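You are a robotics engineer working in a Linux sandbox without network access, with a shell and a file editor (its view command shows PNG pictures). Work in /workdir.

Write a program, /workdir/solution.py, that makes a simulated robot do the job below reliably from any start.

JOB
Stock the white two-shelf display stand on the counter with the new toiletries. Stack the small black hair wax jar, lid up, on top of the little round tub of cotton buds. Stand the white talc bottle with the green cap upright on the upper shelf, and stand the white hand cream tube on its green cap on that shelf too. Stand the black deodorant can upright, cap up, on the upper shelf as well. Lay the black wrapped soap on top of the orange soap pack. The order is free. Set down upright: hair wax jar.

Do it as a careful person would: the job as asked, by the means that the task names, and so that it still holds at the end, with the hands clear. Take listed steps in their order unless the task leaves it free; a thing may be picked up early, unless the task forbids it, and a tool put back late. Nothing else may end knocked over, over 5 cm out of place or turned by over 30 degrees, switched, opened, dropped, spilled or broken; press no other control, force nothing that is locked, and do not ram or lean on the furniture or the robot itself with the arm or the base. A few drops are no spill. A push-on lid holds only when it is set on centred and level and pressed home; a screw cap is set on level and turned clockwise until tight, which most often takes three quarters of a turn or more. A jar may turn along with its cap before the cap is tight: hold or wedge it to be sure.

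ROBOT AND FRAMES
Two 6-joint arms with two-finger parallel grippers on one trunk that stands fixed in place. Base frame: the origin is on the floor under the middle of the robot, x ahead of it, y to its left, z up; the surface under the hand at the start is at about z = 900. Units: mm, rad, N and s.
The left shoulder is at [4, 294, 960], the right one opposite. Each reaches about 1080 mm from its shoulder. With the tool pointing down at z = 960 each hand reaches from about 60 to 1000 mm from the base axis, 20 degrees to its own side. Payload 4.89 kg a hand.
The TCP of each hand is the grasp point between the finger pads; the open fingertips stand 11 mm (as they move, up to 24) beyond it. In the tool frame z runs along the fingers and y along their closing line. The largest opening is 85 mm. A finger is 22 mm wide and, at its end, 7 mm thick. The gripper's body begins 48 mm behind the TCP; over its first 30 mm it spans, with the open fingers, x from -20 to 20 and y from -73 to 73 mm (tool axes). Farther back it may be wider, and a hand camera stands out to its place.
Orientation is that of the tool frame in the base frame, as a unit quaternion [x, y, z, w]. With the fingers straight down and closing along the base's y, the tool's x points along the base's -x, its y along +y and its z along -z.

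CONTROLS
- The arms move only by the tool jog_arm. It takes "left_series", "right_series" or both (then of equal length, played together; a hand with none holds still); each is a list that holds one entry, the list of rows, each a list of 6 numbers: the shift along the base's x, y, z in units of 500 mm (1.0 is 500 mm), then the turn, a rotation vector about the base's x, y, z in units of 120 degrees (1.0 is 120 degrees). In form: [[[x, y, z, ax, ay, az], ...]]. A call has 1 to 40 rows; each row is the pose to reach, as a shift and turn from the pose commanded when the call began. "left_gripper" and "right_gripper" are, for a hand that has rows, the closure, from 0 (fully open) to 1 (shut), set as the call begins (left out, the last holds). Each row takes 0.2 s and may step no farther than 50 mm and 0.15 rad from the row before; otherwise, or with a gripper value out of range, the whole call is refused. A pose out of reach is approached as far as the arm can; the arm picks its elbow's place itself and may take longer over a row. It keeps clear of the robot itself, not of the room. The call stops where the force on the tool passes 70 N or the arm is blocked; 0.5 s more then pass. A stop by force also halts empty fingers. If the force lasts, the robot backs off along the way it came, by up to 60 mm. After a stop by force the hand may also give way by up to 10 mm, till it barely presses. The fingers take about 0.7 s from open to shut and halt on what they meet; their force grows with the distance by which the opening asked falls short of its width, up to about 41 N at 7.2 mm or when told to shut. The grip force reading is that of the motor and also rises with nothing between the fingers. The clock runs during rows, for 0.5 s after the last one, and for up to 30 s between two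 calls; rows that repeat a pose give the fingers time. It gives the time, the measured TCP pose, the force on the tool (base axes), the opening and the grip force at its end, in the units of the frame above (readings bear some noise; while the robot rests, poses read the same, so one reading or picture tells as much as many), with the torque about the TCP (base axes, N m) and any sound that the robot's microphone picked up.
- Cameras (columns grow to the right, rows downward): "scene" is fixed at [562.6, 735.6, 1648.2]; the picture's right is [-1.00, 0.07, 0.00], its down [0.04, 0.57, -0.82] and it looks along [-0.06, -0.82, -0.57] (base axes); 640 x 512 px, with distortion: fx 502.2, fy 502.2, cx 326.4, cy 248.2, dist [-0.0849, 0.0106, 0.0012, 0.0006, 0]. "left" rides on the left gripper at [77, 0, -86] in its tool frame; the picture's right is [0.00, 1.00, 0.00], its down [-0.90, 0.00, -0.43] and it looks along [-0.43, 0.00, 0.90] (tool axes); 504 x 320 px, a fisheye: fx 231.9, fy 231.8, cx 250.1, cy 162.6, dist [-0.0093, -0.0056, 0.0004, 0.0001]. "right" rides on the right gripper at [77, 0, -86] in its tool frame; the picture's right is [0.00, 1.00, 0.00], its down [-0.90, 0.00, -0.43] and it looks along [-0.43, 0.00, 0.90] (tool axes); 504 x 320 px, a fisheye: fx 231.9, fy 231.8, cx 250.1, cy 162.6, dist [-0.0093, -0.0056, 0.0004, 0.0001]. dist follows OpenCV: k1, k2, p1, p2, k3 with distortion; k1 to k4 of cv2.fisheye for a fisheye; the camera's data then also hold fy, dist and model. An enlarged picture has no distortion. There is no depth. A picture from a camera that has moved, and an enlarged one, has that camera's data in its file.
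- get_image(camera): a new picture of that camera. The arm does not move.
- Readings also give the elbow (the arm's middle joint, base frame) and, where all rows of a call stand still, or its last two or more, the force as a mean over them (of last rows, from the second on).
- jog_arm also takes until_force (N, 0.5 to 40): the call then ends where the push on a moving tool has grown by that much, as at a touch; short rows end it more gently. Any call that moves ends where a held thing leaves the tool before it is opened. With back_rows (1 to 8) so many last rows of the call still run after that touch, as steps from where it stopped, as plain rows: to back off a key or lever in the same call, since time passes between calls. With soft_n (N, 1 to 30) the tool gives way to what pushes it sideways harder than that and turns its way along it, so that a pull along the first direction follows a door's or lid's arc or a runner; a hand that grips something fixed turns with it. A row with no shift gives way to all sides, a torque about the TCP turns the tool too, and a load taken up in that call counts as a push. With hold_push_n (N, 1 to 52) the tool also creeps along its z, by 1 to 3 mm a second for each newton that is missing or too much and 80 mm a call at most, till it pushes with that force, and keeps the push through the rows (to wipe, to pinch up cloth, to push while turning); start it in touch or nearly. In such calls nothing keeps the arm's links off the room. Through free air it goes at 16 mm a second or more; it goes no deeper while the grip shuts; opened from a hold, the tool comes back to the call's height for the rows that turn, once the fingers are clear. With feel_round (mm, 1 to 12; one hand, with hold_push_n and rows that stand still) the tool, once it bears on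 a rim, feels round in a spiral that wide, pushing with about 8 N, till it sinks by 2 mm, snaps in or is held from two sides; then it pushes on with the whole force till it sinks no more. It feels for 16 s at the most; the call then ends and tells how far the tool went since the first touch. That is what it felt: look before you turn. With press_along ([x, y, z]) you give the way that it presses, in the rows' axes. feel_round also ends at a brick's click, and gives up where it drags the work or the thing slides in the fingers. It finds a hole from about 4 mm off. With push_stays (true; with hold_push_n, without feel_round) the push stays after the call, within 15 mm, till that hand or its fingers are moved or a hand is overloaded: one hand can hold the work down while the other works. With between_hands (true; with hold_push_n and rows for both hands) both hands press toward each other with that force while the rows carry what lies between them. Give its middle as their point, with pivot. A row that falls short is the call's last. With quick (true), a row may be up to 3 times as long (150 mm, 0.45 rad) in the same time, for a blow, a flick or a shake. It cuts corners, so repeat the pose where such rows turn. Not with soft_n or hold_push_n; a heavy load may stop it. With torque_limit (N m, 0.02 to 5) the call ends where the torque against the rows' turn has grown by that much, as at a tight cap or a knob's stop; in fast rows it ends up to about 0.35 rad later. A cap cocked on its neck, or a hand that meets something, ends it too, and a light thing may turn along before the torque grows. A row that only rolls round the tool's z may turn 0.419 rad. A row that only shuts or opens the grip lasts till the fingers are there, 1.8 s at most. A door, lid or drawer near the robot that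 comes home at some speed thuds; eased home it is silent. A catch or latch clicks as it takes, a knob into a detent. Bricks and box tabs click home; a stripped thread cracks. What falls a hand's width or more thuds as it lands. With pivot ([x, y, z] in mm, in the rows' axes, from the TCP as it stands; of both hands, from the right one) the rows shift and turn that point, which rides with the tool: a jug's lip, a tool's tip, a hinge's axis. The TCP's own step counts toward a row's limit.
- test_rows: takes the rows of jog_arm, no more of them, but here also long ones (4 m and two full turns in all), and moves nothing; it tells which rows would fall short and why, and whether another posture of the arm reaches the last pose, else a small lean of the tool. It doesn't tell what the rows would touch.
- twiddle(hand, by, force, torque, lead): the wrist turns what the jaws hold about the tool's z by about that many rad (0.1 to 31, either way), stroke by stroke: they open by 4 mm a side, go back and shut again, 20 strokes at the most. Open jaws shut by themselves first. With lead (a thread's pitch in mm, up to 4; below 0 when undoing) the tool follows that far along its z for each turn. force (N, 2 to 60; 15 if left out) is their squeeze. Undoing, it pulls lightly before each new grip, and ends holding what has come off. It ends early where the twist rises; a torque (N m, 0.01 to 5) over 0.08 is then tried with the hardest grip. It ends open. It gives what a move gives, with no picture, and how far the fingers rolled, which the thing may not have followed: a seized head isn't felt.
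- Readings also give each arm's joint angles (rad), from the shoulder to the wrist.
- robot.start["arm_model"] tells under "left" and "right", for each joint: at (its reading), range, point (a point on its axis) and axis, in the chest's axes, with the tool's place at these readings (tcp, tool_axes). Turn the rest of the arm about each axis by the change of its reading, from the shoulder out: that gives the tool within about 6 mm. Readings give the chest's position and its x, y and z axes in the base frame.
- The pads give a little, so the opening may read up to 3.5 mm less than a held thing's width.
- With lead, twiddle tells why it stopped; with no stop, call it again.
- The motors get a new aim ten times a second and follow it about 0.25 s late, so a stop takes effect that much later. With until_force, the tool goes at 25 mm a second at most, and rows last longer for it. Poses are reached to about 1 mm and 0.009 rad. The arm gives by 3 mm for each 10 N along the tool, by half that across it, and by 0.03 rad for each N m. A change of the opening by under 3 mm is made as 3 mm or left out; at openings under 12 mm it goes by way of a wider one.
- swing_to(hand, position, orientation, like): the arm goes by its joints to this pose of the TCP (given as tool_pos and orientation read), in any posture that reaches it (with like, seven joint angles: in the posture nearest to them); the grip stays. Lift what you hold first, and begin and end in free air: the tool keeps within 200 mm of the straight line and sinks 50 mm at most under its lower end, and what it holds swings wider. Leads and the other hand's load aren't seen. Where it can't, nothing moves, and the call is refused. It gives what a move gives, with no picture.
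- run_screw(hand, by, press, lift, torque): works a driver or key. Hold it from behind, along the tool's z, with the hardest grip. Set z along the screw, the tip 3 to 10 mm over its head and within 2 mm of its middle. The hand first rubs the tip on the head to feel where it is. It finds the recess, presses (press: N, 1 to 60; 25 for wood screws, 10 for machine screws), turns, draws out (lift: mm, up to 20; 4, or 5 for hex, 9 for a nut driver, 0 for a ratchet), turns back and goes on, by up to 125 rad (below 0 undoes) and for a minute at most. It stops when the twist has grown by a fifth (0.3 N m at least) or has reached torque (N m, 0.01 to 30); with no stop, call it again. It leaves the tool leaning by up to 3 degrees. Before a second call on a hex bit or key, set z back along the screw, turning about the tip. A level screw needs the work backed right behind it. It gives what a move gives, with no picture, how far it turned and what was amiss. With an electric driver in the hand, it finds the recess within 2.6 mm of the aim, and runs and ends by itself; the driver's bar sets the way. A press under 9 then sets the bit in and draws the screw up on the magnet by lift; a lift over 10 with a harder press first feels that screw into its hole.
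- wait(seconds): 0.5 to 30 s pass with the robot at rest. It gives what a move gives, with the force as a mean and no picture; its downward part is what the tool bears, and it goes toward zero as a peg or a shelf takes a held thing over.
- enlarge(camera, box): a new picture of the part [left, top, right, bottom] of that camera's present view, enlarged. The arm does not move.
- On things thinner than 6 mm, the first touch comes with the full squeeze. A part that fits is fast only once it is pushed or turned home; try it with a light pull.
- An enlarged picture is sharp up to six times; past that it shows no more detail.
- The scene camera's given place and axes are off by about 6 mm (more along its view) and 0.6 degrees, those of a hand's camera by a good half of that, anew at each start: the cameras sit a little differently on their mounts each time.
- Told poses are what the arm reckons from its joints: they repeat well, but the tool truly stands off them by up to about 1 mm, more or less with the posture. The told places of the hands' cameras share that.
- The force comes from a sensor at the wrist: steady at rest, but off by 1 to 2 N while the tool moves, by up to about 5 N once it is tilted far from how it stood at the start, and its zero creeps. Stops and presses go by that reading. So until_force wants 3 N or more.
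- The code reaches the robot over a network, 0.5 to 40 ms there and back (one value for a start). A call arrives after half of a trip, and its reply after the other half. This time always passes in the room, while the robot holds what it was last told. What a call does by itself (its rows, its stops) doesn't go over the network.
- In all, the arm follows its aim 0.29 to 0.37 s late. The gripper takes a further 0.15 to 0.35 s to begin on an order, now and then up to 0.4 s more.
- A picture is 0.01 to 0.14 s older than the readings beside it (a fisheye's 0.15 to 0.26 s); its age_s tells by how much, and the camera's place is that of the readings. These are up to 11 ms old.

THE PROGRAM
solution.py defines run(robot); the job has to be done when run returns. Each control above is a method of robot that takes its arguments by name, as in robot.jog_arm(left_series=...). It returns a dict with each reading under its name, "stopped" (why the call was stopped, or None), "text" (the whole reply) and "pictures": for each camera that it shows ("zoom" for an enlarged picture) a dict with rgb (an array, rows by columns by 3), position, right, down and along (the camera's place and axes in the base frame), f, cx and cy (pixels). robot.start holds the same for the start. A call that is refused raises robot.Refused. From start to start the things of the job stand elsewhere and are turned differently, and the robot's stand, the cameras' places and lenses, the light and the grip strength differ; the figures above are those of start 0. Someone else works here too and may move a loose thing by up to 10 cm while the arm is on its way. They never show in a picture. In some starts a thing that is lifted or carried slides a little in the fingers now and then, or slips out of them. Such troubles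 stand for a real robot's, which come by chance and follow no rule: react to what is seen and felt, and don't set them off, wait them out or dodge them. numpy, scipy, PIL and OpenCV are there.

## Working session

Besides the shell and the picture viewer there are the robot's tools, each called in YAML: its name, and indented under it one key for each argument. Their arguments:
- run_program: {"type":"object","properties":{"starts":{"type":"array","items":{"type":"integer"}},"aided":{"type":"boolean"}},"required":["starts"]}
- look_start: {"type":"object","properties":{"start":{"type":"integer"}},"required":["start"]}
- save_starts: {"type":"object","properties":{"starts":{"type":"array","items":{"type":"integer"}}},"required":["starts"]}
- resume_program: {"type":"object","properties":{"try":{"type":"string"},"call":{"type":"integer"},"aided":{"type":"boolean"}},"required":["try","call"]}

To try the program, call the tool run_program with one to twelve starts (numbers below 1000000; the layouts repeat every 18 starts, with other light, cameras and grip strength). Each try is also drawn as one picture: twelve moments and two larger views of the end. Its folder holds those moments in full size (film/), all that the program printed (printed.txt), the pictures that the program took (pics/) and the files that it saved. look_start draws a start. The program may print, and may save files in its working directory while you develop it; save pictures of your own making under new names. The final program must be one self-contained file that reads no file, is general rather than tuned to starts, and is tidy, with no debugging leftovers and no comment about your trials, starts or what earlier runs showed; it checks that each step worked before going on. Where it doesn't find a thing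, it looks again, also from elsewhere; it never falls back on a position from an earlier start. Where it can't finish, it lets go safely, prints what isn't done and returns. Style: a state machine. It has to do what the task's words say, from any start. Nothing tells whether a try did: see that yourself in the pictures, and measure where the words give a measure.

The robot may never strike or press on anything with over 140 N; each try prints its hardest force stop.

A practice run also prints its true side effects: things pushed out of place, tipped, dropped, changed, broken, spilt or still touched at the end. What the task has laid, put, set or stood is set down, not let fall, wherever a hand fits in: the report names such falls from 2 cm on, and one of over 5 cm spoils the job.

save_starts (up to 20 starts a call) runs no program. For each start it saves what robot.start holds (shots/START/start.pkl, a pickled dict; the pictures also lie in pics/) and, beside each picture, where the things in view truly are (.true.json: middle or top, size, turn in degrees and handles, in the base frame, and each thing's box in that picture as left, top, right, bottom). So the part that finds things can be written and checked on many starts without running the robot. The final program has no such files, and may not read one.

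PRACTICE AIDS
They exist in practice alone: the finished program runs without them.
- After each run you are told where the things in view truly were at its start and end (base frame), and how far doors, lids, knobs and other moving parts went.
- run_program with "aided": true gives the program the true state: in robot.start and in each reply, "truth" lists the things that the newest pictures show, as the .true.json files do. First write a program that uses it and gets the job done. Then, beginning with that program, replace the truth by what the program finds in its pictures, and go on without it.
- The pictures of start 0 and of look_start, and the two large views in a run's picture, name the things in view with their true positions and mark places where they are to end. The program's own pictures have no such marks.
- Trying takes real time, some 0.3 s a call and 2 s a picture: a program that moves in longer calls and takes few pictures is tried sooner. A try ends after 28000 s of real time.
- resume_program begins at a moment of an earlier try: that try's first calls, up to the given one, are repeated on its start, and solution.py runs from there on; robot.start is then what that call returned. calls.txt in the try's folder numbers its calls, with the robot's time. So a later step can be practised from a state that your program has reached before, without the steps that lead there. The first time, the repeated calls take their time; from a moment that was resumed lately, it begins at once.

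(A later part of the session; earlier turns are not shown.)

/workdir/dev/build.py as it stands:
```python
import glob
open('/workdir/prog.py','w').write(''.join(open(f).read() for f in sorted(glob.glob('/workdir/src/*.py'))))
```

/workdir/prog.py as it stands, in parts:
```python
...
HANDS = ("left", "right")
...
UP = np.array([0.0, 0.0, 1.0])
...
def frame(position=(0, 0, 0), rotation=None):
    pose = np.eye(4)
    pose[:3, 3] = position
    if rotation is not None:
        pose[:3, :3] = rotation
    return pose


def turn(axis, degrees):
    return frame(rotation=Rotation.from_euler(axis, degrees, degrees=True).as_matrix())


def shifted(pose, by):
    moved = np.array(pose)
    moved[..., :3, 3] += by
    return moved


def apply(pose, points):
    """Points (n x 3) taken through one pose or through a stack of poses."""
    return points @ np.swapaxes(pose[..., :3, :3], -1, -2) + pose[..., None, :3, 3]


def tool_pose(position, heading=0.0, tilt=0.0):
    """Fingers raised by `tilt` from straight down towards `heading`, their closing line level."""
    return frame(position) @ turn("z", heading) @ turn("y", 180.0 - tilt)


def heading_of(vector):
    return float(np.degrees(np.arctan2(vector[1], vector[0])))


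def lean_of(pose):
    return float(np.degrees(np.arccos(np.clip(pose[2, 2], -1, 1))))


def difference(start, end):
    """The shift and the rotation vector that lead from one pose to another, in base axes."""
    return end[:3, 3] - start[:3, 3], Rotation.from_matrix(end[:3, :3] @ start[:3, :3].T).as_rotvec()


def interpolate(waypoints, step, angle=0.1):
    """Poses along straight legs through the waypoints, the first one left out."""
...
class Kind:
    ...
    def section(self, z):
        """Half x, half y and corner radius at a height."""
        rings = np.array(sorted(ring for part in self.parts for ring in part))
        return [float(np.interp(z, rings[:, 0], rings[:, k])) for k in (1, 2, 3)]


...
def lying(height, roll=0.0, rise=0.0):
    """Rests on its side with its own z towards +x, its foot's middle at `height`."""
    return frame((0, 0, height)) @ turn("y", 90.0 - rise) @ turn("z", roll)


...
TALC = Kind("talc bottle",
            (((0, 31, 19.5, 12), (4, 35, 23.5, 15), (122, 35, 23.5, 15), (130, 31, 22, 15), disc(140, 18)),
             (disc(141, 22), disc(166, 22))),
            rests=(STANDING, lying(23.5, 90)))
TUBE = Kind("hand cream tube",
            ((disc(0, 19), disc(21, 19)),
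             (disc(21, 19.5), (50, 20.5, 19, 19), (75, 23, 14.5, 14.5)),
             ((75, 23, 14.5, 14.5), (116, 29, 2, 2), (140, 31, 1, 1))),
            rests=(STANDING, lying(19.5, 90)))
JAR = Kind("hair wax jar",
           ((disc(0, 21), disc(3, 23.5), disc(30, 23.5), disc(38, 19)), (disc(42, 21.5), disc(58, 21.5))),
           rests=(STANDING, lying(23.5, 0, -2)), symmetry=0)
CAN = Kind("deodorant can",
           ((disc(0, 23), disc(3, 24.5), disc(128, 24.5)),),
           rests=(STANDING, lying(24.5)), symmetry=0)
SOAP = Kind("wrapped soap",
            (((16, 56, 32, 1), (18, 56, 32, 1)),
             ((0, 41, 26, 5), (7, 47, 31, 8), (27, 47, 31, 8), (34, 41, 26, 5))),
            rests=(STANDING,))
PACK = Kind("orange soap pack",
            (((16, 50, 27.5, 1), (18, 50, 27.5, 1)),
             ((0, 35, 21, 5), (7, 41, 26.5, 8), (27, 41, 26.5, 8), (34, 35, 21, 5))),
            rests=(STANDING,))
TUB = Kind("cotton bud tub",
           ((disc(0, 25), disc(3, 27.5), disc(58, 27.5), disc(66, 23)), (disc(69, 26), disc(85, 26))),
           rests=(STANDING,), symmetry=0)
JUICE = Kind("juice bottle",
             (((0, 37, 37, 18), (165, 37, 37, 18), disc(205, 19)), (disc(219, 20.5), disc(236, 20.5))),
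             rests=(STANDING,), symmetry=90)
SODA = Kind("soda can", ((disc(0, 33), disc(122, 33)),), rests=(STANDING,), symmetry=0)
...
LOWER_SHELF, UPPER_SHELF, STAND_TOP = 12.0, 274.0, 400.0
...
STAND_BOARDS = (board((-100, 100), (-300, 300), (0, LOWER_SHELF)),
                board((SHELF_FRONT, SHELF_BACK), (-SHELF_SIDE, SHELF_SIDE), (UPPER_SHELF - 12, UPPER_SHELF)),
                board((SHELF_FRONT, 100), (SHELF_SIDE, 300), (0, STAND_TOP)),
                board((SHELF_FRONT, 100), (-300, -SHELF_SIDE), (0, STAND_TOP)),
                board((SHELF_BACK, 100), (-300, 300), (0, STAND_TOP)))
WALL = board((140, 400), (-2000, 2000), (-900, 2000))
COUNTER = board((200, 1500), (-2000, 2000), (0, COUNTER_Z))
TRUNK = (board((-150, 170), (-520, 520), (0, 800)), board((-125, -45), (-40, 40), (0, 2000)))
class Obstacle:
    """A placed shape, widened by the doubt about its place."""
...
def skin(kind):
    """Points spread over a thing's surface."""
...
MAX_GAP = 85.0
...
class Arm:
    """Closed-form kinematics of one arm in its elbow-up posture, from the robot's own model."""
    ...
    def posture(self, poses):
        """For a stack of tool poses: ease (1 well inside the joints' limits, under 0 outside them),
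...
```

View /tmp/a.png

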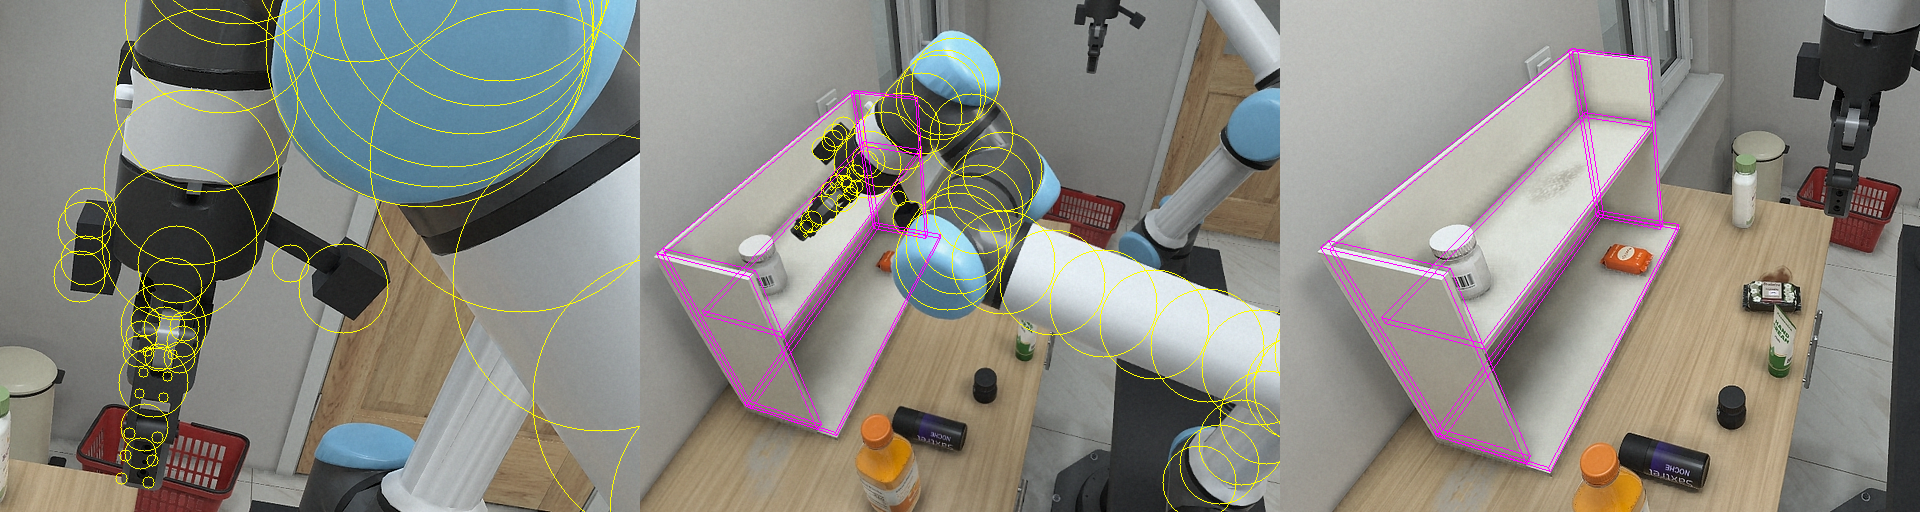

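```bash
cd /workdir; cat > src/d_planning.py <<'E'
# ---------------------------------------------------------------- planning

LEAST_COMFORT = 0.35


@dataclass(frozen=True, eq=False)
class Task:
    """Where a thing goes and how it may be held; the grips are given in the thing's own frame."""
    kind: Kind
    wording: str
    headings: tuple         # (heading of the fingers, cost)
    tilts: tuple            # best first, as are the heights and the setbacks
    heights: tuple
    setbacks: tuple
    onto: Kind = None       # None: onto the upper shelf
    slot: float = 0.0       # the wished place along the upper shelf


ANY_HEADING = tuple((heading, 0.0) for heading in range(0, 360, 15))
TASKS = (
    Task(TALC, "talc bottle upright on the upper shelf", ((0, 0), (180, 0), (90, 0.3), (270, 0.3)),
         (60, 70, 50, 80, 90), (100, 112, 88), (7, 12), slot=-180),
    Task(TUBE, "hand cream tube on its cap on the upper shelf", ((90, 0), (270, 0), (0, 0.05), (180, 0.05)),
         (50, 55, 45, 62, 70, 80, 90), (52, 60), (3, 8, 12), slot=-60),
    Task(CAN, "deodorant can upright on the upper shelf", ANY_HEADING,
         (70, 62, 80, 90, 55), (68, 78, 58), (6, 9, 12), slot=70),
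    Task(JAR, "hair wax jar on the cotton bud tub", ANY_HEADING,
         (40, 45, 35, 50, 62, 75), (32, 36, 26), (2, 6, 10), onto=TUB),
    Task(SOAP, "wrapped soap on the orange soap pack", ((0, 0), (180, 0)),
         (32, 38, 26, 44), (26, 28), (2, 10), onto=PACK),
)
ORDER = {task.kind: task for task in TASKS}


@dataclass
class Grip:
    hand: str
    inside: np.ndarray      # the tool's pose in the thing's frame
    width: float
    cost: float

    @property
    def opening(self):
        return min(MAX_GAP, self.width + 32)


@dataclass
class Placing:
    entry: list             # tool poses from free air to just above the place
    tool: np.ndarray        # the tool's pose when the thing rests
    exit: list
    merit: float


@dataclass
class World:
    stand: np.ndarray = None
    things: dict = field(default_factory=dict)

    def obstacles(self, without=()):
        found = [Obstacle(*COUNTER)] + [Obstacle(*part) for part in TRUNK]
        if self.stand is not None:
            found.append(Obstacle(self.stand @ STAND_BOARDS[0][0], STAND_BOARDS[0][1]))
            found += [Obstacle(self.stand @ pose, parts, 3.0) for pose, parts in (*STAND_BOARDS[1:], WALL)]
        return found + [Obstacle(pose, kind.parts, 5.0) for kind, pose in self.things.items() if kind not in without]


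def backed(pose, back, up=0.0, aside=0.0):
    """A tool pose moved level against its heading, upwards and to its left."""
    left = pose[:3, 1] * [1, 1, 0] / max(np.hypot(*pose[:2, 1]), 1e-6)
    return shifted(pose, up * UP + aside * left - back * np.cross(left, UP))


def withdrawn(pose, by):
    return shifted(pose, -by * pose[..., :3, 2])


def load_points(kind, inside):
    return apply(np.linalg.inv(inside), skin(kind))


class Planner:
    """Chooses grips, places and routes that keep the arms and their loads clear of everything known."""
    STANDOFF = 90.0
    LIFT = 45.0
    HOVER = 20.0

    def __init__(self, arms, world, tool_of):
        self.arms, self.world, self.tool_of = arms, world, tool_of
        self.random = np.random.default_rng(0)

    def obstacles(self, hand, without=(), other_parked=False):
        other = HANDS[1 - HANDS.index(hand)]
        resting = self.arms[other].obstacles(parked(other) if other_parked else self.tool_of(other))
        return self.world.obstacles(without) + resting

    def grips(self, task, hand):
        """The task's grips that the hand can take on the thing where it is, with their merit, best first."""
        kind, pose, arm = task.kind, self.world.things[task.kind], self.arms[hand]
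        others, own = self.obstacles(hand, (kind,), other_parked=True), [Obstacle(pose, kind.parts)]
        groups = {}
        for (heading, cost), *ranked in itertools.product(task.headings, enumerate(task.tilts),
                                                          enumerate(task.heights), enumerate(task.setbacks)):
            ranks, (tilt, height, setback) = zip(*ranked)
            inside = turn("z", heading) @ tool_pose((-setback, 0, height), 0, tilt)
            width = 2 * kind.section(height - 8)[0 if heading % 180 == 90 else 1]
            groups.setdefault(round(width), []).append(Grip(hand, inside, width, cost + 0.025 * sum(ranks)))
        found = []
        for group in groups.values():
            tools = pose @ np.array([grip.inside for grip in group])
            width, opening = group[0].width, group[0].opening
            comfort = np.where(tools[:, 2, 2] < -0.15, 1.0, -1.0)
            checks = [(tools, width + 10, others), (tools, opening, others + own),
                      (shifted(tools, self.LIFT * UP), width, others)]
            checks += [(withdrawn(tools, share * self.STANDOFF), opening, others + own) for share in (1, 0.6, 0.3)]
            for poses, gap, obstacles in checks:
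                live = comfort > LEAST_COMFORT
                comfort[live] = np.minimum(comfort[live], arm.comfort(poses[live], gap, obstacles))
            slant = np.abs(tools[:, 2, 1])
            roll = np.abs(arm.posture(tools)[1])
            found += [(value - grip.cost - 0.6 * side - 0.04 * twist, grip)
                      for value, grip, side, twist in zip(comfort, group, slant, roll) if value > LEAST_COMFORT]
        return sorted(found, key=lambda item: -item[0])

    def goals(self, task, grip):
        """Resting poses for the thing that would fulfil the task, each with its cost."""
        level = self.world.stand @ turn("z", -heading_of(np.cross(grip.inside[:3, 1], UP)))
        if task.onto is None:
            return [(frame(apply(self.world.stand, np.array([[x, y, UPPER_SHELF]]))[0], level[:3, :3]) @ turn("z", yaw),
                     0.003 * abs(y - task.slot) + 0.002 * abs(yaw) + 0.005 * (10 - x))
                    for x in (10, -10) for y in np.arange(-220, 221, 20) for yaw in (0, -15, 15, -30, 30)]
        base = self.world.things[task.onto]
        top = base[:3, 3] + task.onto.height * UP
        if task.onto.symmetry == 0:
            return [(frame(top, level[:3, :3]) @ turn("z", yaw), 0.002 * abs(yaw)) for yaw in range(-50, 51, 10)]
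        return [(frame(top) @ turn("z", heading_of(base[:3, 0]) + flip + yaw), 0.015 * abs(yaw))
                for flip in (0, 180) for yaw in (0, -8, 8, -16, 16, -30, 30, -50, 50)]

    def placing(self, task, grip, goals=None):
        """The best way to set the held thing down and get the hand clear, or None."""
        kind, arm = task.kind, self.arms[grip.hand]
        others, load = self.obstacles(grip.hand, (kind,), other_parked=True), load_points(kind, grip.inside)
        goals = goals or self.goals(task, grip)
        tools = np.array([goal for goal, _ in goals]) @ grip.inside
        comfort = np.minimum(1.0, arm.comfort(shifted(tools, self.HOVER * UP), grip.width, others, load))
        apart = self.obstacles(grip.hand, (kind, task.onto), other_parked=True)
        live = comfort > LEAST_COMFORT
        comfort[live] = np.minimum(comfort[live], arm.comfort(tools[live], grip.opening, apart))
        merits = np.where(comfort > LEAST_COMFORT, comfort - [cost for _, cost in goals], -np.inf)
        best = None
        for k in np.argsort(-merits)[:8]:
            if merits[k] == -np.inf or (best and best.merit >= merits[k]):
                break
            tool, hover = tools[k], shifted(tools[k], self.HOVER * UP)
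            placed = apart + [Obstacle(goals[k][0], kind.parts)]
            entries = [[backed(hover, 130, up, aside), hover] for up, aside in ((15, 0), (15, 50), (15, -50), (70, 0))]
            exits = [[withdrawn(tool, 110)], [backed(tool, 15, 20), backed(tool, 130, 35)]]
            way_in, entry = max(((min(1.0, self.along(arm, way, grip.width, others, load)), way) for way in entries),
                                key=lambda item: item[0])
            way_out, exit_ = max(((min(1.0, self.along(arm, [tool] + way, grip.opening, placed)), way) for way in exits),
                                 key=lambda item: item[0])
            worst = min(comfort[k], way_in, way_out)
            if worst > LEAST_COMFORT and (best is None or worst - goals[k][1] > best.merit):
                best = Placing(entry, tool, exit_, worst - goals[k][1])
        return best

    def choose(self, task, hands=HANDS):
        """The grip that is best both for taking the thing and for setting it down, or None."""
        offers = sorted((offer for hand in hands for offer in self.grips(task, hand)), key=lambda item: -item[0])
        best, best_total, known = None, -np.inf, {}
        for merit, grip in offers:
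            if merit + 1.0 <= best_total or len(known) > 40:
                break
            alike = (grip.hand, round(grip.width), *np.round([*grip.inside[2, 2:], np.hypot(*grip.inside[:2, 3])], 2))
            if alike not in known:
                known[alike] = self.placing(task, grip)
            if known[alike] and merit + known[alike].merit > best_total:
                best, best_total = grip, merit + known[alike].merit + 0.05
        return best

    @staticmethod
    def along(arm, waypoints, gap, obstacles, load=None):
        """The least comfort on the legs through the waypoints."""
        poses = interpolate(waypoints, 14.0, 0.06)
        ease, roll, _ = arm.posture(np.concatenate([waypoints[0][None], poses]))
        if ease[1:].min() <= 0 or np.abs(np.diff(roll)).max() > 0.6:
            return -10.0
        return float(arm.comfort(poses, gap, obstacles, load).min())

    def route(self, hand, start, goal, gap, obstacles, load=None):
        """Waypoints from the start (left out) to the goal, as short as ample clearance allows, or None."""
        arm = self.arms[hand]
        ends = float(arm.comfort(np.array([start, goal]), gap, obstacles, load).min())
        ample, least = min(1.5, ends - 0.02), min(LEAST_COMFORT, ends - 0.02)
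        best, best_comfort = None, least
        for tried, vias in enumerate(self.detours(start, goal)):
            comfort = self.along(arm, [start, *vias, goal], gap, obstacles, load)
            if comfort > best_comfort:
                best, best_comfort = [*vias, goal], comfort
            if best_comfort >= ample or (best and tried > 60):
                break
        return best

    def detours(self, start, goal):
        def raised(pose, z, back=0.0):
            return shifted(pose, [-back, 0, z - pose[2, 3]])

        yield []
        floor = max(start[2, 3], goal[2, 3])
        levels = [z for z in (floor, floor + 60, floor + 130, floor + 200, floor + 280) if z < 1480]
        for z in levels:
            yield [raised(start, z), raised(goal, z)]
            for back in (80, 170):
                yield [raised(start, z), raised(goal, z, back)]
                yield [raised(start, z, back), raised(goal, z)]
        shift, rotvec = difference(start, goal)
        for _ in range(300):
            z = self.random.uniform(floor, max(floor + 50, 1420))
            middle = frame((self.random.uniform(330, 620), start[1, 3] + shift[1] / 2 + self.random.normal(0, 100), z))
            middle = middle @ turn("z", self.random.choice([0, 1]) * self.random.uniform(-180, 180))
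            middle = middle @ frame(rotation=Rotation.from_rotvec(self.random.uniform() * rotvec).as_matrix()
                                    @ start[:3, :3])
            first, last = (self.random.uniform(pose[2, 3], z) for pose in (start, goal))
            yield [raised(start, first), middle, raised(goal, last, self.random.choice([0, 60]))]


def parked(hand):
    side = 1 if hand == "left" else -1
    return tool_pose((300, side * 620, 1380), side * 20, 10)


E
python3 dev/build.py; cat > dev/plantest.py <<'E'
import sys,pickle,json,time; sys.path[:0]=['/workdir']
from prog import *
def layout(s):
    T={}
    for c in ['scene','left','right']:
        for t in json.load(open(f'/workdir/shots/{s}/pics/000_{c}.true.json'))['things']: T.setdefault(t['name'],t)
    x,y,_=T['upper display shelf']['top']
    W=World(frame((x-16,y,900)))
    def up(n,dy=0): t=T[n]; return frame((*t['centre'][:2],t['foot_top_z'][0]))@turn('z',t['yaw']+dy)
    W.things={TALC:up('talc bottle'),TUBE:up('hand cream tube'),JAR:up('hair wax jar'),SOAP:up('wrapped soap',90),PACK:up('laundry soap pack',90),TUB:up('cotton bud tub'),
      CAN:frame((x-280-58,y+240,900))@lying(24.5),JUICE:frame((x-256,y+360,900))@turn('z',-100),SODA:frame((x-296,y+445,900))}
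    return W
if __name__=='__main__':
  for s in map(int,sys.argv[1:]):
    d=pickle.load(open(f'/workdir/shots/{s}/start.pkl','rb')); W=layout(s)
    arms={h:Arm(d,h) for h in HANDS}; P=Planner(arms,W,parked)
    todo=list(TASKS); out=[]; fails=0
    while todo and fails<len(todo):
        task=todo.pop(0); t0=time.time(); g=P.choose(task)
        if g is None: out.append(f'{task.kind.name[:4]} NONE'); todo.append(task); fails+=1; continue
        fails=0
        pl=P.placing(task,g); tool=W.things[task.kind]@g.inside; t1=time.time()
        r1=P.route(g.hand,tool_pose((400,200*arms[g.hand].side,1330),0,12),withdrawn(tool,P.STANDOFF),g.opening,P.obstacles(g.hand))
        r2=P.route(g.hand,shifted(tool,P.LIFT*UP),pl.entry[0],g.width,P.obstacles(g.hand,(task.kind,)),load_points(task.kind,g.inside))
        m=[m for m,q in P.grips(task,g.hand) if np.allclose(q.inside,g.inside)][0]
        W.things[task.kind]=pl.tool@np.linalg.inv(g.inside)
        out.append(f"{task.kind.name[:6]} {g.hand[0]} w{g.width:.0f} t{180-lean_of(g.inside):.0f} h{g.inside[2,3]:.0f} s{np.hypot(*g.inside[:2,3]):.0f} m{m:.2f}/{pl.merit:.2f} r{r1 and len(r1)},{r2 and len(r2)} {t1-t0:.0f}+{time.time()-t1:.0f}s")
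    print(s,' | '.join(out),flush=True)
E
export OMP_NUM_THREADS=1; (python3 dev/plantest.py 0 1 2 3 4 5 6 7 8 > /tmp/p1 2>&1 &) ; python3 dev/plantest.py 9 10 11 12 13 14 15 16 17 > /tmp/p2 2>&1; sleep 15; cat /tmp/p1 /tmp/p2
```

```text
0 talc b l w70 t60 h100 s7 m0.68/0.97 r1,1 0+0s | hand c r w41 t50 h52 s3 m0.94/1.00 r1,1 0+0s | deodor r w49 t70 h68 s12 m0.77/0.97 r1,1 0+0s | hair w l w47 t40 h32 s2 m0.98/1.00 r1,1 1+0s | wrappe l w64 t32 h26 s2 m0.99/1.00 r1,1 0+0s
1 talc b r w47 t50 h100 s7 m0.89/1.00 r1,1 0+0s | hand c r w37 t55 h60 s3 m0.89/1.00 r1,1 0+0s | deodor l w49 t90 h58 s9 m0.73/0.97 r1,1 0+0s | hair w l w47 t40 h32 s2 m1.00/1.00 r1,1 1+0s | wrappe r w64 t32 h26 s2 m0.94/1.00 r1,1 0+0s
2 talc b l w47 t50 h100 s7 m0.89/0.97 r1,1 0+0s | hand c r w41 t50 h60 s3 m0.97/1.00 r1,1 0+0s | deodor l w49 t90 h58 s9 m0.74/0.97 r1,1 0+0s | hair w l w47 t40 h32 s2 m0.97/1.00 r1,1 1+0s | wrappe r w64 t32 h26 s2 m0.99/1.00 r1,1 0+0s
3 talc b r w47 t60 h100 s7 m0.93/1.00 r1,1 1+0s | hand c r w41 t45 h60 s3 m0.91/1.00 r1,1 0+0s | deodor l w49 t90 h58 s9 m0.73/0.97 r1,1 0+0s | hair w l w47 t40 h32 s2 m1.00/1.00 r1,1 1+0s | wrappe r w64 t32 h26 s2 m0.99/1.00 r1,1 0+0s
4 talc b r w47 t60 h100 s7 m0.99/1.00 r1,1 0+0s | hand c l w41 t50 h52 s3 m0.98/1.00 r1,1 0+0s | deodor l w49 t90 h58 s9 m0.73/0.97 r1,1 0+0s | hair w l w47 t40 h32 s2 m1.00/1.00 r1,1 1+0s | wrappe l w64 t32 h26 s2 m0.96/1.00 r1,1 0+0s
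5 talc b r w47 t50 h100 s7 m0.94/1.00 r1,1 0+0s | hand c r w41 t50 h52 s3 m0.99/1.00 r1,1 0+0s | deodor r w49 t70 h68 s12 m0.77/0.97 r1,1 0+0s | hair w l w47 t40 h32 s2 m0.98/1.00 r1,1 1+0s | wrappe l w64 t32 h26 s2 m0.96/1.00 r1,1 0+0s
6 talc b r w47 t60 h100 s7 m0.94/1.00 r1,1 0+0s | hand c r w41 t50 h52 s3 m1.00/1.00 r1,1 0+0s | deodor l w49 t90 h58 s9 m0.73/0.97 r1,1 0+0s | hair w l w47 t40 h32 s2 m1.00/1.00 r1,1 1+0s | wrappe r w64 t32 h26 s2 m0.97/1.00 r1,1 0+0s
7 talc b l w47 t60 h100 s7 m0.98/1.00 r1,1 0+0s | hand c r w41 t50 h52 s3 m1.00/1.00 r1,1 0+0s | deodor l w49 t90 h58 s9 m0.74/0.97 r1,1 0+0s | hair w l w47 t40 h32 s2 m0.97/1.00 r1,1 1+0s | wrappe r w64 t32 h26 s2 m0.99/1.00 r1,1 0+0s
8 talc b r w47 t50 h100 s7 m0.89/1.00 r1,1 0+0s | hand c r w41 t50 h52 s3 m0.91/1.00 r1,1 0+0s | deodor l w49 t90 h58 s9 m0.73/0.97 r1,1 0+0s | hair w l w47 t40 h32 s2 m1.00/1.00 r1,1 1+0s | wrappe l w64 t32 h26 s2 m0.98/1.00 r1,1 0+0s
9 talc b r w47 t50 h112 s7 m0.85/1.00 r1,1 0+0s | hand c r w41 t50 h52 s3 m0.97/1.00 r1,1 0+0s | deodor l w49 t90 h58 s9 m0.73/0.97 r1,1 0+0s | hair w l w47 t40 h32 s2 m0.98/1.00 r1,1 1+0s | wrappe l w64 t32 h26 s2 m0.97/1.00 r1,1 0+0s
10 talc b r w47 t50 h100 s7 m0.94/1.00 r1,1 0+0s | hand c l w41 t50 h52 s3 m0.99/1.00 r1,1 0+0s | deodor l w49 t90 h58 s9 m0.74/0.97 r1,1 0+0s | hair w l w47 t40 h32 s2 m1.00/1.00 r1,1 1+0s | wrappe l w64 t32 h26 s2 m0.97/1.00 r1,1 0+0s
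11 talc b r w47 t60 h100 s7 m0.96/1.00 r1,1 0+0s | hand c r w41 t50 h52 s3 m0.96/1.00 r1,1 0+0s | deodor l w49 t90 h58 s9 m0.74/0.97 r1,1 0+0s | hair w l w47 t40 h32 s2 m1.00/1.00 r1,1 1+0s | wrappe r w64 t32 h26 s2 m0.95/1.00 r1,1 0+0s
12 talc b r w47 t50 h100 s7 m0.85/1.00 r1,4 0+1s | hand c r w41 t50 h60 s3 m0.95/1.00 r1,1 0+0s | deodor r w49 t70 h68 s12 m0.77/0.97 r1,1 0+0s | hair w l w47 t40 h32 s2 m0.98/1.00 r1,1 1+0s | wrappe r w64 t32 h26 s2 m0.97/1.00 r1,1 0+0s
13 talc b r w47 t60 h100 s7 m0.99/1.00 r1,1 0+0s | hand c r w41 t50 h52 s3 m0.99/1.00 r1,1 0+0s | deodor l w49 t90 h58 s9 m0.73/0.97 r1,1 0+0s | hair w l w47 t40 h32 s2 m1.00/1.00 r1,1 1+0s | wrappe l w64 t32 h26 s2 m0.98/1.00 r1,1 0+0s
14 talc b r w47 t50 h100 s7 m0.91/1.00 r1,1 1+0s | hand c r w41 t50 h52 s3 m0.98/1.00 r1,1 0+0s | deodor l w49 t90 h58 s9 m0.73/0.97 r1,1 0+0s | hair w l w47 t40 h32 s2 m1.00/1.00 r1,1 1+0s | wrappe r w64 t32 h26 s2 m0.98/1.00 r1,1 0+0s
15 talc b l w47 t60 h112 s7 m0.95/0.94 r1,1 0+0s | hand c l w41 t45 h60 s3 m0.85/1.00 r1,1 0+0s | deodor l w49 t90 h58 s9 m0.74/0.97 r1,1 0+0s | hair w l w47 t40 h32 s2 m0.99/1.00 r1,1 1+0s | wrappe l w64 t32 h26 s2 m0.98/1.00 r1,1 0+0s
16 talc b r w47 t50 h100 s7 m0.93/1.00 r1,1 0+0s | hand c l w41 t50 h52 s3 m0.98/1.00 r1,1 0+0s | deodor l w49 t90 h58 s9 m0.73/0.97 r1,1 0+0s | hair w l w47 t40 h32 s2 m1.00/1.00 r1,1 1+0s | wrappe r w64 t32 h26 s2 m0.99/1.00 r1,1 0+0s
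17 talc b r w47 t60 h100 s7 m0.98/1.00 r1,1 0+0s | hand c r w41 t50 h52 s3 m1.00/1.00 r1,1 0+0s | deodor l w49 t90 h58 s9 m0.74/0.97 r1,1 0+0s | hair w l w47 t40 h32 s2 m0.97/1.00 r1,1 1+0s | wrappe r w64 t32 h26 s2 m0.98/1.00 r1,1 0+0s
```

```bash
cd /workdir; cat > src/g_body.py <<'E'
# ---------------------------------------------------------------- the robot

class Body:
    """The robot's controls in terms of poses, with the newest readings."""

    def __init__(self, robot):
        self.robot, self.reading = robot, robot.start
        self.arms = {hand: Arm(robot.start, hand) for hand in HANDS}
        self.cameras = robot.start["pictures"]
        self.mounts = {hand: np.linalg.inv(self.tool(hand)) @ camera_pose(self.cameras[hand]) for hand in HANDS}

    def tool(self, hand):
        return frame(self.reading[f"{hand}_tool_pos"], Rotation.from_quat(self.reading[f"{hand}_orientation"]).as_matrix())

    def gap(self, hand):
        return float(self.reading[f"{hand}_finger_gap"])

    def force(self, hand):
        return np.array(self.reading[f"{hand}_force"], float)

    def play(self, hand, poses, opening=None, **options):
        """Runs through the poses, one a row; returns why it was stopped, or None."""
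        if opening is not None:
            options[f"{hand}_gripper"] = float(np.clip(1 - opening / MAX_GAP, 0, 1))
        for first in range(0, len(poses), 40):
            now = self.tool(hand)
            rows = [np.r_[shift / 500, rotvec / np.radians(120)].tolist()
                    for shift, rotvec in (difference(now, pose) for pose in poses[first:first + 40])]
            self.reading = self.robot.jog_arm(**{f"{hand}_series": [rows]}, **options)
            if self.reading["stopped"]:
                return self.reading["stopped"]
        return None

    def move(self, hand, waypoints, step=40.0, opening=None):
        """Moves through the waypoints and comes to rest at the last."""
        poses = list(interpolate([self.tool(hand), *waypoints], step, min(0.13, step / 300)))
        return self.play(hand, poses + poses[-1:] * 2, opening)

    def set_fingers(self, hand, opening):
        return self.play(hand, [self.tool(hand)] * 6, opening)

    def lower_to_touch(self, hand, depth, force=3.0):
        """Goes slowly straight down; returns why it was stopped, or None if nothing was met."""
        now = self.tool(hand)
        return self.play(hand, interpolate([now, shifted(now, -depth * UP)], 1.5), until_force=force)

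    def rest(self, seconds=0.5):
        self.reading = self.robot.wait(seconds=seconds)

    def camera(self, name):
        return camera_pose(self.cameras[name]) if name == "scene" else self.tool(name) @ self.mounts[name]

    def picture(self, name, points):
        """An enlarged view of the given points, or None if they are outside the camera's picture."""
        lens = self.cameras[name]
        local = apply(np.linalg.inv(self.camera(name)), points)
        radial = np.maximum(np.hypot(local[:, 0], local[:, 1]), 1e-6)
        angle = np.minimum(np.arctan2(radial, local[:, 2]), 1.0)
        pixels = local[:, :2] / radial[:, None] * lens["f"] * (angle if name in HANDS else np.tan(angle))[:, None]
        pixels += [lens["cx"], lens["cy"]]
        size = lens["rgb"].shape[1::-1]
        low, high = np.clip(pixels.min(axis=0) - 4, 0, size), np.clip(pixels.max(axis=0) + 4, 0, size)
        if (high - low).min() < 20:
            return None
        reply = self.robot.enlarge(camera=name, box=[int(value) for value in (*low, *high)])
        spheres = [self.arms[hand].spheres(self.tool(hand)[None], self.gap(hand)) for hand in HANDS]
        return View(name, reply["pictures"]["zoom"], np.concatenate([centres[0] for centres, _, _ in spheres]),
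                    np.concatenate([radii for _, radii, _ in spheres]))


E
cat > src/e_vision.py <<'E'
def camera_pose(picture):
    return frame(picture["position"], np.array([picture["right"], picture["down"], picture["along"]], float).T)


class View:
    def __init__(self, name, picture, centres, radii):
        self.raw = (name, picture, centres, radii)


E
cat > dev/aided.py <<'E'
"""first, truth-driven version; records views with truth"""
import sys,pickle; sys.path[:0]=['/workdir']
from prog import *
NAMES={TALC:'talc bottle',TUBE:'hand cream tube',JAR:'hair wax jar',CAN:'deodorant can',SOAP:'wrapped soap',PACK:'laundry soap pack',TUB:'cotton bud tub'}
class Spy:
    def __init__(s,r): s.r=r; s.start=r.start; s.Refused=r.Refused; s.T={}; s.n=0; s.note(r.start,'start'); s.held=None
    def note(s,rep,what):
        for t in rep.get('truth') or []:
            o=s.T.get(t['name']); s.T[t['name']]=t
            if o and 'centre' in t and t['name'] in NAMES.values() and t['name']!=s.held and (np.abs(np.subtract(o['centre'],t['centre'])).max()>2 or abs(o['tilt']-t['tilt'])>2):
                print(f"   !! call {s.n} {what} t={rep.get('time')} {t['name']} {o['centre']} y{o['yaw']} t{o['tilt']} -> {t['centre']} y{t['yaw']} t{t['tilt']}  L{rep.get('left_tool_pos')} R{rep.get('right_tool_pos')}")
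        if rep.get('stopped'): print('   stop:',s.n,rep['stopped'])
        for l in rep['text'].split('\n'):
            if any(w in l for w in('sound','short','heard','thud')): print('   text:',s.n,l)
    def __getattr__(s,n):
        def f(**k):
            s.n+=1; rep=getattr(s.r,n)(**k); s.note(rep,n); return rep
        return f
def true_pose(T,kind):
    t=T[NAMES[kind]]; c=np.array(t['centre'])
    if kind is CAN and t['tilt']>45:
        d=np.array(T['deodorant cap']['centre'])-c if 'deodorant cap' in T else np.array([1.,0,0]); 
        return frame((c[0],c[1],900))@turn('z',heading_of(d))@frame((-58,0,0))@lying(24.5)
    if t['tilt']>20: return None
    return frame((*c[:2],t['foot_top_z'][0]))@turn('z',t['yaw']+(90 if kind in(SOAP,PACK) else 0))
def box_points(x,y,z): return np.array(list(itertools.product(x,y,z)),float)
def around(kind,pose,m):
    P=apply(pose,skin(kind)); return np.concatenate([P+d for d in np.r_[np.eye(3),-np.eye(3)]*m])
def run(robot):
    spy=Spy(robot); B=Body(spy); W=World(); P=Planner(B.arms,W,B.tool); rec=[]
    def shot(tag,cam,pts):
        v=B.picture(cam,pts)
        if v: rec.append(dict(tag=tag,raw=v.raw,truth=dict(spy.T),tools={h:B.tool(h) for h in HANDS},gaps={h:B.gap(h) for h in HANDS}))
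    def sync():
        x,y,_=spy.T['upper display shelf']['top']; W.stand=frame((x-16,y,900))
        W.things.setdefault(JUICE,frame((x-256,y+360,900))@turn('z',-100)); W.things.setdefault(SODA,frame((x-296,y+445,900)))
        for k in NAMES:
            p=true_pose(spy.T,k)
            if p is not None: W.things[k]=p
    def go(hand,goal,opening=None,without=(),load=None,step=40):
        r=P.route(hand,B.tool(hand),goal,max(opening or 0,B.gap(hand)),P.obstacles(hand,without),load)
        if r is None: print('NO ROUTE'); raise StopIteration
        return B.move(hand,r,step,opening)
    def show(kind,tag,hand):
        t=spy.T[NAMES[kind]]; loc=apply(np.linalg.inv(B.tool(hand)),np.array([t['centre']]))[0]
        print(f"  {tag:8s} t={B.reading['time']} gap {B.gap(hand)} gf {B.reading[hand+'_grasp_force']} F {B.force(hand)} in-tool {loc.round(0)} tilt {t['tilt']} yaw {t['yaw']} foot {t['foot_top_z'][0]}")
    try:
        for h in HANDS: B.move(h,[tool_pose((365,B.arms[h].side*200,1310),0,12)])
        for h in HANDS:
            for ys in((-520,0,60),(-60,0,600)): shot('survey',h,box_points((330,560,800),ys,(900,1000)))
        for h in HANDS: B.move(h,[tool_pose((560,B.arms[h].side*200,1450),0,22)])
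        for h in HANDS: shot('shelf',h,box_points((680,960),np.array((-200,0,200))+B.arms[h].side*150+50,(1174,1300)))
        for h in HANDS: B.move(h,[parked(h)])
        for ys in((-520,60),(-60,600)): shot('survey','scene',box_points((330,800),ys,(900,1050)))
        shot('shelf','scene',box_points((700,960),(-300,400),(1174,1300)))
        last=None
        for task in TASKS:
            k=task.kind
            for attempt in range(3):
                sync()
                if true_pose(spy.T,k) is None: print('lying',k.name); break
                g=P.choose(task)
                if g is None: print('no grip',k.name); break
                h=g.hand; print(k.name,h,'tilt',round(180-lean_of(g.inside)),'h',g.inside[2,3],'w',g.width)
                if last and last!=h: go(last,parked(last))
                last=h
                tool=W.things[k]@g.inside; before=W.things[k]
                go(h,withdrawn(tool,P.STANDOFF),g.opening); shot('aim '+k.name,h,around(k,before,30)); sync()
                if np.linalg.norm(W.things[k][:3,3]-before[:3,3])>4: continue
                B.move(h,[tool],20); shot('between '+k.name,h,around(k,before,15)); sync(); show(k,'between',h)
                if np.linalg.norm(W.things[k][:3,3]-before[:3,3])>6: B.move(h,[withdrawn(tool,P.STANDOFF)]); continue
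                spy.held=NAMES[k]
                B.set_fingers(h,0); shot('gripped '+k.name,h,around(k,before,15)); show(k,'gripped',h)
                held=lambda:B.tool(h)@np.linalg.inv(g.inside)
                B.move(h,[shifted(tool,P.LIFT*UP)],20); shot('lifted '+k.name,h,around(k,held(),15)); show(k,'lifted',h)
                pl=P.placing(task,g); load=load_points(k,g.inside)
                lost=lambda:B.gap(h)<g.width-15
                if not lost():
                    look=backed(pl.tool,90,120,60*B.arms[h].side*(-1)) if task.onto else pl.entry[0]
                    go(h,look,None,(k,),load,30); shot('carried '+k.name,h,around(k,held(),15)); show(k,'carried',h)
                    shot('carried '+k.name,'scene',around(k,held(),30))
                    if task.onto and not lost():
                        shot('target '+task.onto.name,h,around(task.onto,W.things[task.onto],40)); p=W.things[k]; sync(); W.things[k]=p; pl=P.placing(task,g); go(h,pl.entry[0],None,(k,),load,30)
                if not lost():
                    B.move(h,pl.entry[1:],20); shot('hover '+k.name,h,around(k,held(),15)); show(k,'hover',h)
                if lost():
                    spy.held=None; B.rest(1); shot('lost '+k.name,'scene',box_points((330,960),(-500,500),(900,1250))); show(k,'lost',h)
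                    sync(); B.set_fingers(h,85); go(h,tool_pose((365,B.arms[h].side*200,1310),0,12),None,(k,))
                    for ys in((-520,0,60),(-60,0,600)): shot('lost '+k.name,h,box_points((330,560,800),ys,(900,1000)))
                    continue
                B.lower_to_touch(h,P.HOVER+12); print('  touch at',(B.tool(h)[2,3]-pl.tool[2,3]).round(1)); show(k,'touch',h)
                B.set_fingers(h,g.opening); show(k,'open',h); spy.held=None
                B.move(h,pl.exit,20); sync(); shot('placed '+k.name,h,around(k,W.things[k],40)); show(k,'placed',h)
                break
        if last: go(last,parked(last))
        shot('end','scene',box_points((700,960),(-300,400),(900,1350)))
    finally:
        pickle.dump(rec,open('rec.pkl','wb'))
E
python3 dev/build.py; cat > solution.py <<'E'
import sys; sys.path.insert(0,'/workdir/dev')
from aided import run
E
```

```text
(no output)
```

run_program:
  starts: [1]
  aided: true

```text
start 1: the program ran to its end; ended at 183 s after 122 calls; force stops 0; side effects: none; picture: runs/004_start1/film.png
truly, at the start (base frame, mm): hair wax jar middle [538.0, 130.0, 928.0], turned 90.0 degrees; cotton bud tub middle [886.0, 200.0, 1215.0], turned 90.0 degrees; talc bottle middle [619.0, -327.0, 981.0], turned 47.0 degrees; upper display shelf top [886.0, 0.0, 1174.0], turned 0.0 degrees; hand cream tube middle [487.0, 231.0, 970.0], turned -146.0 degrees; deodorant can middle [606.0, 240.0, 924.0], turned 90.0 degrees; wrapped soap middle [710.0, -150.0, 917.0], turned -8.0 degrees; laundry soap pack middle [836.0, -150.0, 929.0], turned 90.0 degrees; lid middle [630.0, 360.0, 1129.0], turned -100.0 degrees
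truly, at the end (base frame, mm): hair wax jar middle [886.0, 201.0, 1287.0], turned 105.0 degrees; cotton bud tub middle [886.0, 200.0, 1215.0], turned 90.0 degrees; talc bottle middle [879.0, -180.0, 1255.0], turned 0.0 degrees; upper display shelf top [886.0, 0.0, 1174.0], turned 0.0 degrees; hand cream tube middle [877.0, -60.0, 1244.0], turned -177.0 degrees; deodorant can middle [883.0, 81.0, 1232.0], turned 98.0 degrees; wrapped soap middle [836.0, -151.0, 963.0], turned -90.0 degrees; laundry soap pack middle [836.0, -150.0, 929.0], turned 90.0 degrees
truly, parts that move: light switch rocker turns from -7 (shut) to 7 (open) degrees: 7 at the start, 7 to 7 on the way, 7 at the end; top drawer unit drawer slides from 0 (shut) to 475 (open) mm: 0 at the start, 0 to 0 on the way, 0 at the end; second drawer unit drawer slides from 0 (shut) to 475 (open) mm: 0 at the start, 0 to 0 on the way, 0 at the end
d; the commanded pose now lies on the row's line, as far along as the tool got
  touch at 0.4
  touch    t=112.2 gap 47.9 gf 39.9 F [3.2 1.6 1.5] in-tool [-1.  0. 11.] tilt 1 yaw 97.0 foot 1174.0
  open     t=114.7 gap 80.8 gf 0.0 F [2.6 1.6 1.3] in-tool [ 0.  0. 12.] tilt 0 yaw 98.0 foot 1174.0
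  placed   t=117.0 gap 80.8 gf 0.0 F [2.8 2.1 0. ] in-tool [  1.   1. 122.] tilt 0 yaw 98.0 foot 1174.0
hair wax jar left tilt 40 h 32.0 w 47.0
  between  t=123.0 gap 80.8 gf 0.1 F [0.7 1.2 1.6] in-tool [1. 0. 4.] tilt 0 yaw 90.0 foot 900.0
  gripped  t=125.8 gap 45.2 gf 42.0 F [0.7 1.  1.7] in-tool [1. 0. 4.] tilt 0 yaw 90.0 foot 900.0
  lifted   t=127.5 gap 45.2 gf 41.4 F [ 1.4  1.4 -0.3] in-tool [1. 0. 4.] tilt 0 yaw 90.0 foot 945.0
  carried  t=132.0 gap 45.2 gf 41.8 F [0.4 0.3 0.2] in-tool [ 1. -0.  4.] tilt 0 yaw 105.0 foot 1379.0
  hover    t=136.5 gap 45.2 gf 41.1 F [0.1 0.8 0.2] in-tool [ 1. -0.  5.] tilt 0 yaw 105.0 foot 1279.0
   stop: 97 stopped in row 17 (left hand): the force on the tool changed by as much as was asked; the commanded pose now lies on the row's line, as far along as the tool got
  touch at 0.6
  touch    t=140.5 gap 45.2 gf 41.5 F [1.5 0.6 2.3] in-tool [2. 1. 4.] tilt 0 yaw 105.0 foot 1259.0
  open     t=142.7 gap 79.6 gf 0.1 F [1.2 0.7 1.7] in-tool [1. 1. 5.] tilt 0 yaw 105.0 foot 1259.0
  placed   t=145.0 gap 79.6 gf 0.0 F [1.3 0.3 0.7] in-tool [  1.   1. 114.] tilt 0 yaw 105.0 foot 1259.0
wrapped soap right tilt 32 h 26.0 w 64.0
  between  t=156.4 gap 84.8 gf 0.2 F [-0.9 -0.9 -1.4] in-tool [3. 0. 9.] tilt 0 yaw -8.0 foot 900.0
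  gripped  t=158.9 gap 63.9 gf 41.5 F [-1.3 -1.2 -1.2] in-tool [ 3. -1.  9.] tilt 0 yaw -8.0 foot 900.0
  lifted   t=160.6 gap 63.9 gf 41.2 F [-0.4 -1.2 -3.3] in-tool [ 4. -0.  9.] tilt 0 yaw -8.0 foot 944.0
  carried  t=164.8 gap 63.9 gf 41.4 F [-0.5  0.  -1.9] in-tool [3. 0. 9.] tilt 0 yaw -90.0 foot 1065.0
  hover    t=169.3 gap 63.9 gf 41.5 F [-0.4  0.4 -2.8] in-tool [ 3. -1.  9.] tilt 0 yaw -90.0 foot 966.0
   stop: 117 stopped in row 17 (right hand): the force on the tool changed by as much as was asked; the commanded pose now lies on the row's line, as far along as the tool got
  touch at 0.6
  touch    t=173.1 gap 63.9 gf 41.4 F [-0.6  0.5 -0.8] in-tool [ 3. -1.  9.] tilt 0 yaw -90.0 foot 946.0
  open     t=175.4 gap 85.2 gf 0.1 F [-0.8  0.5 -1. ] in-tool [ 3. -1.  9.] tilt 0 yaw -90.0 foot 946.0
  placed   t=177.7 gap 85.2 gf 0.0 F [-0.3  0.3 -1.6] in-tool [  3.  -1. 119.] tilt 0 yaw -90.0 foot 946.0
```

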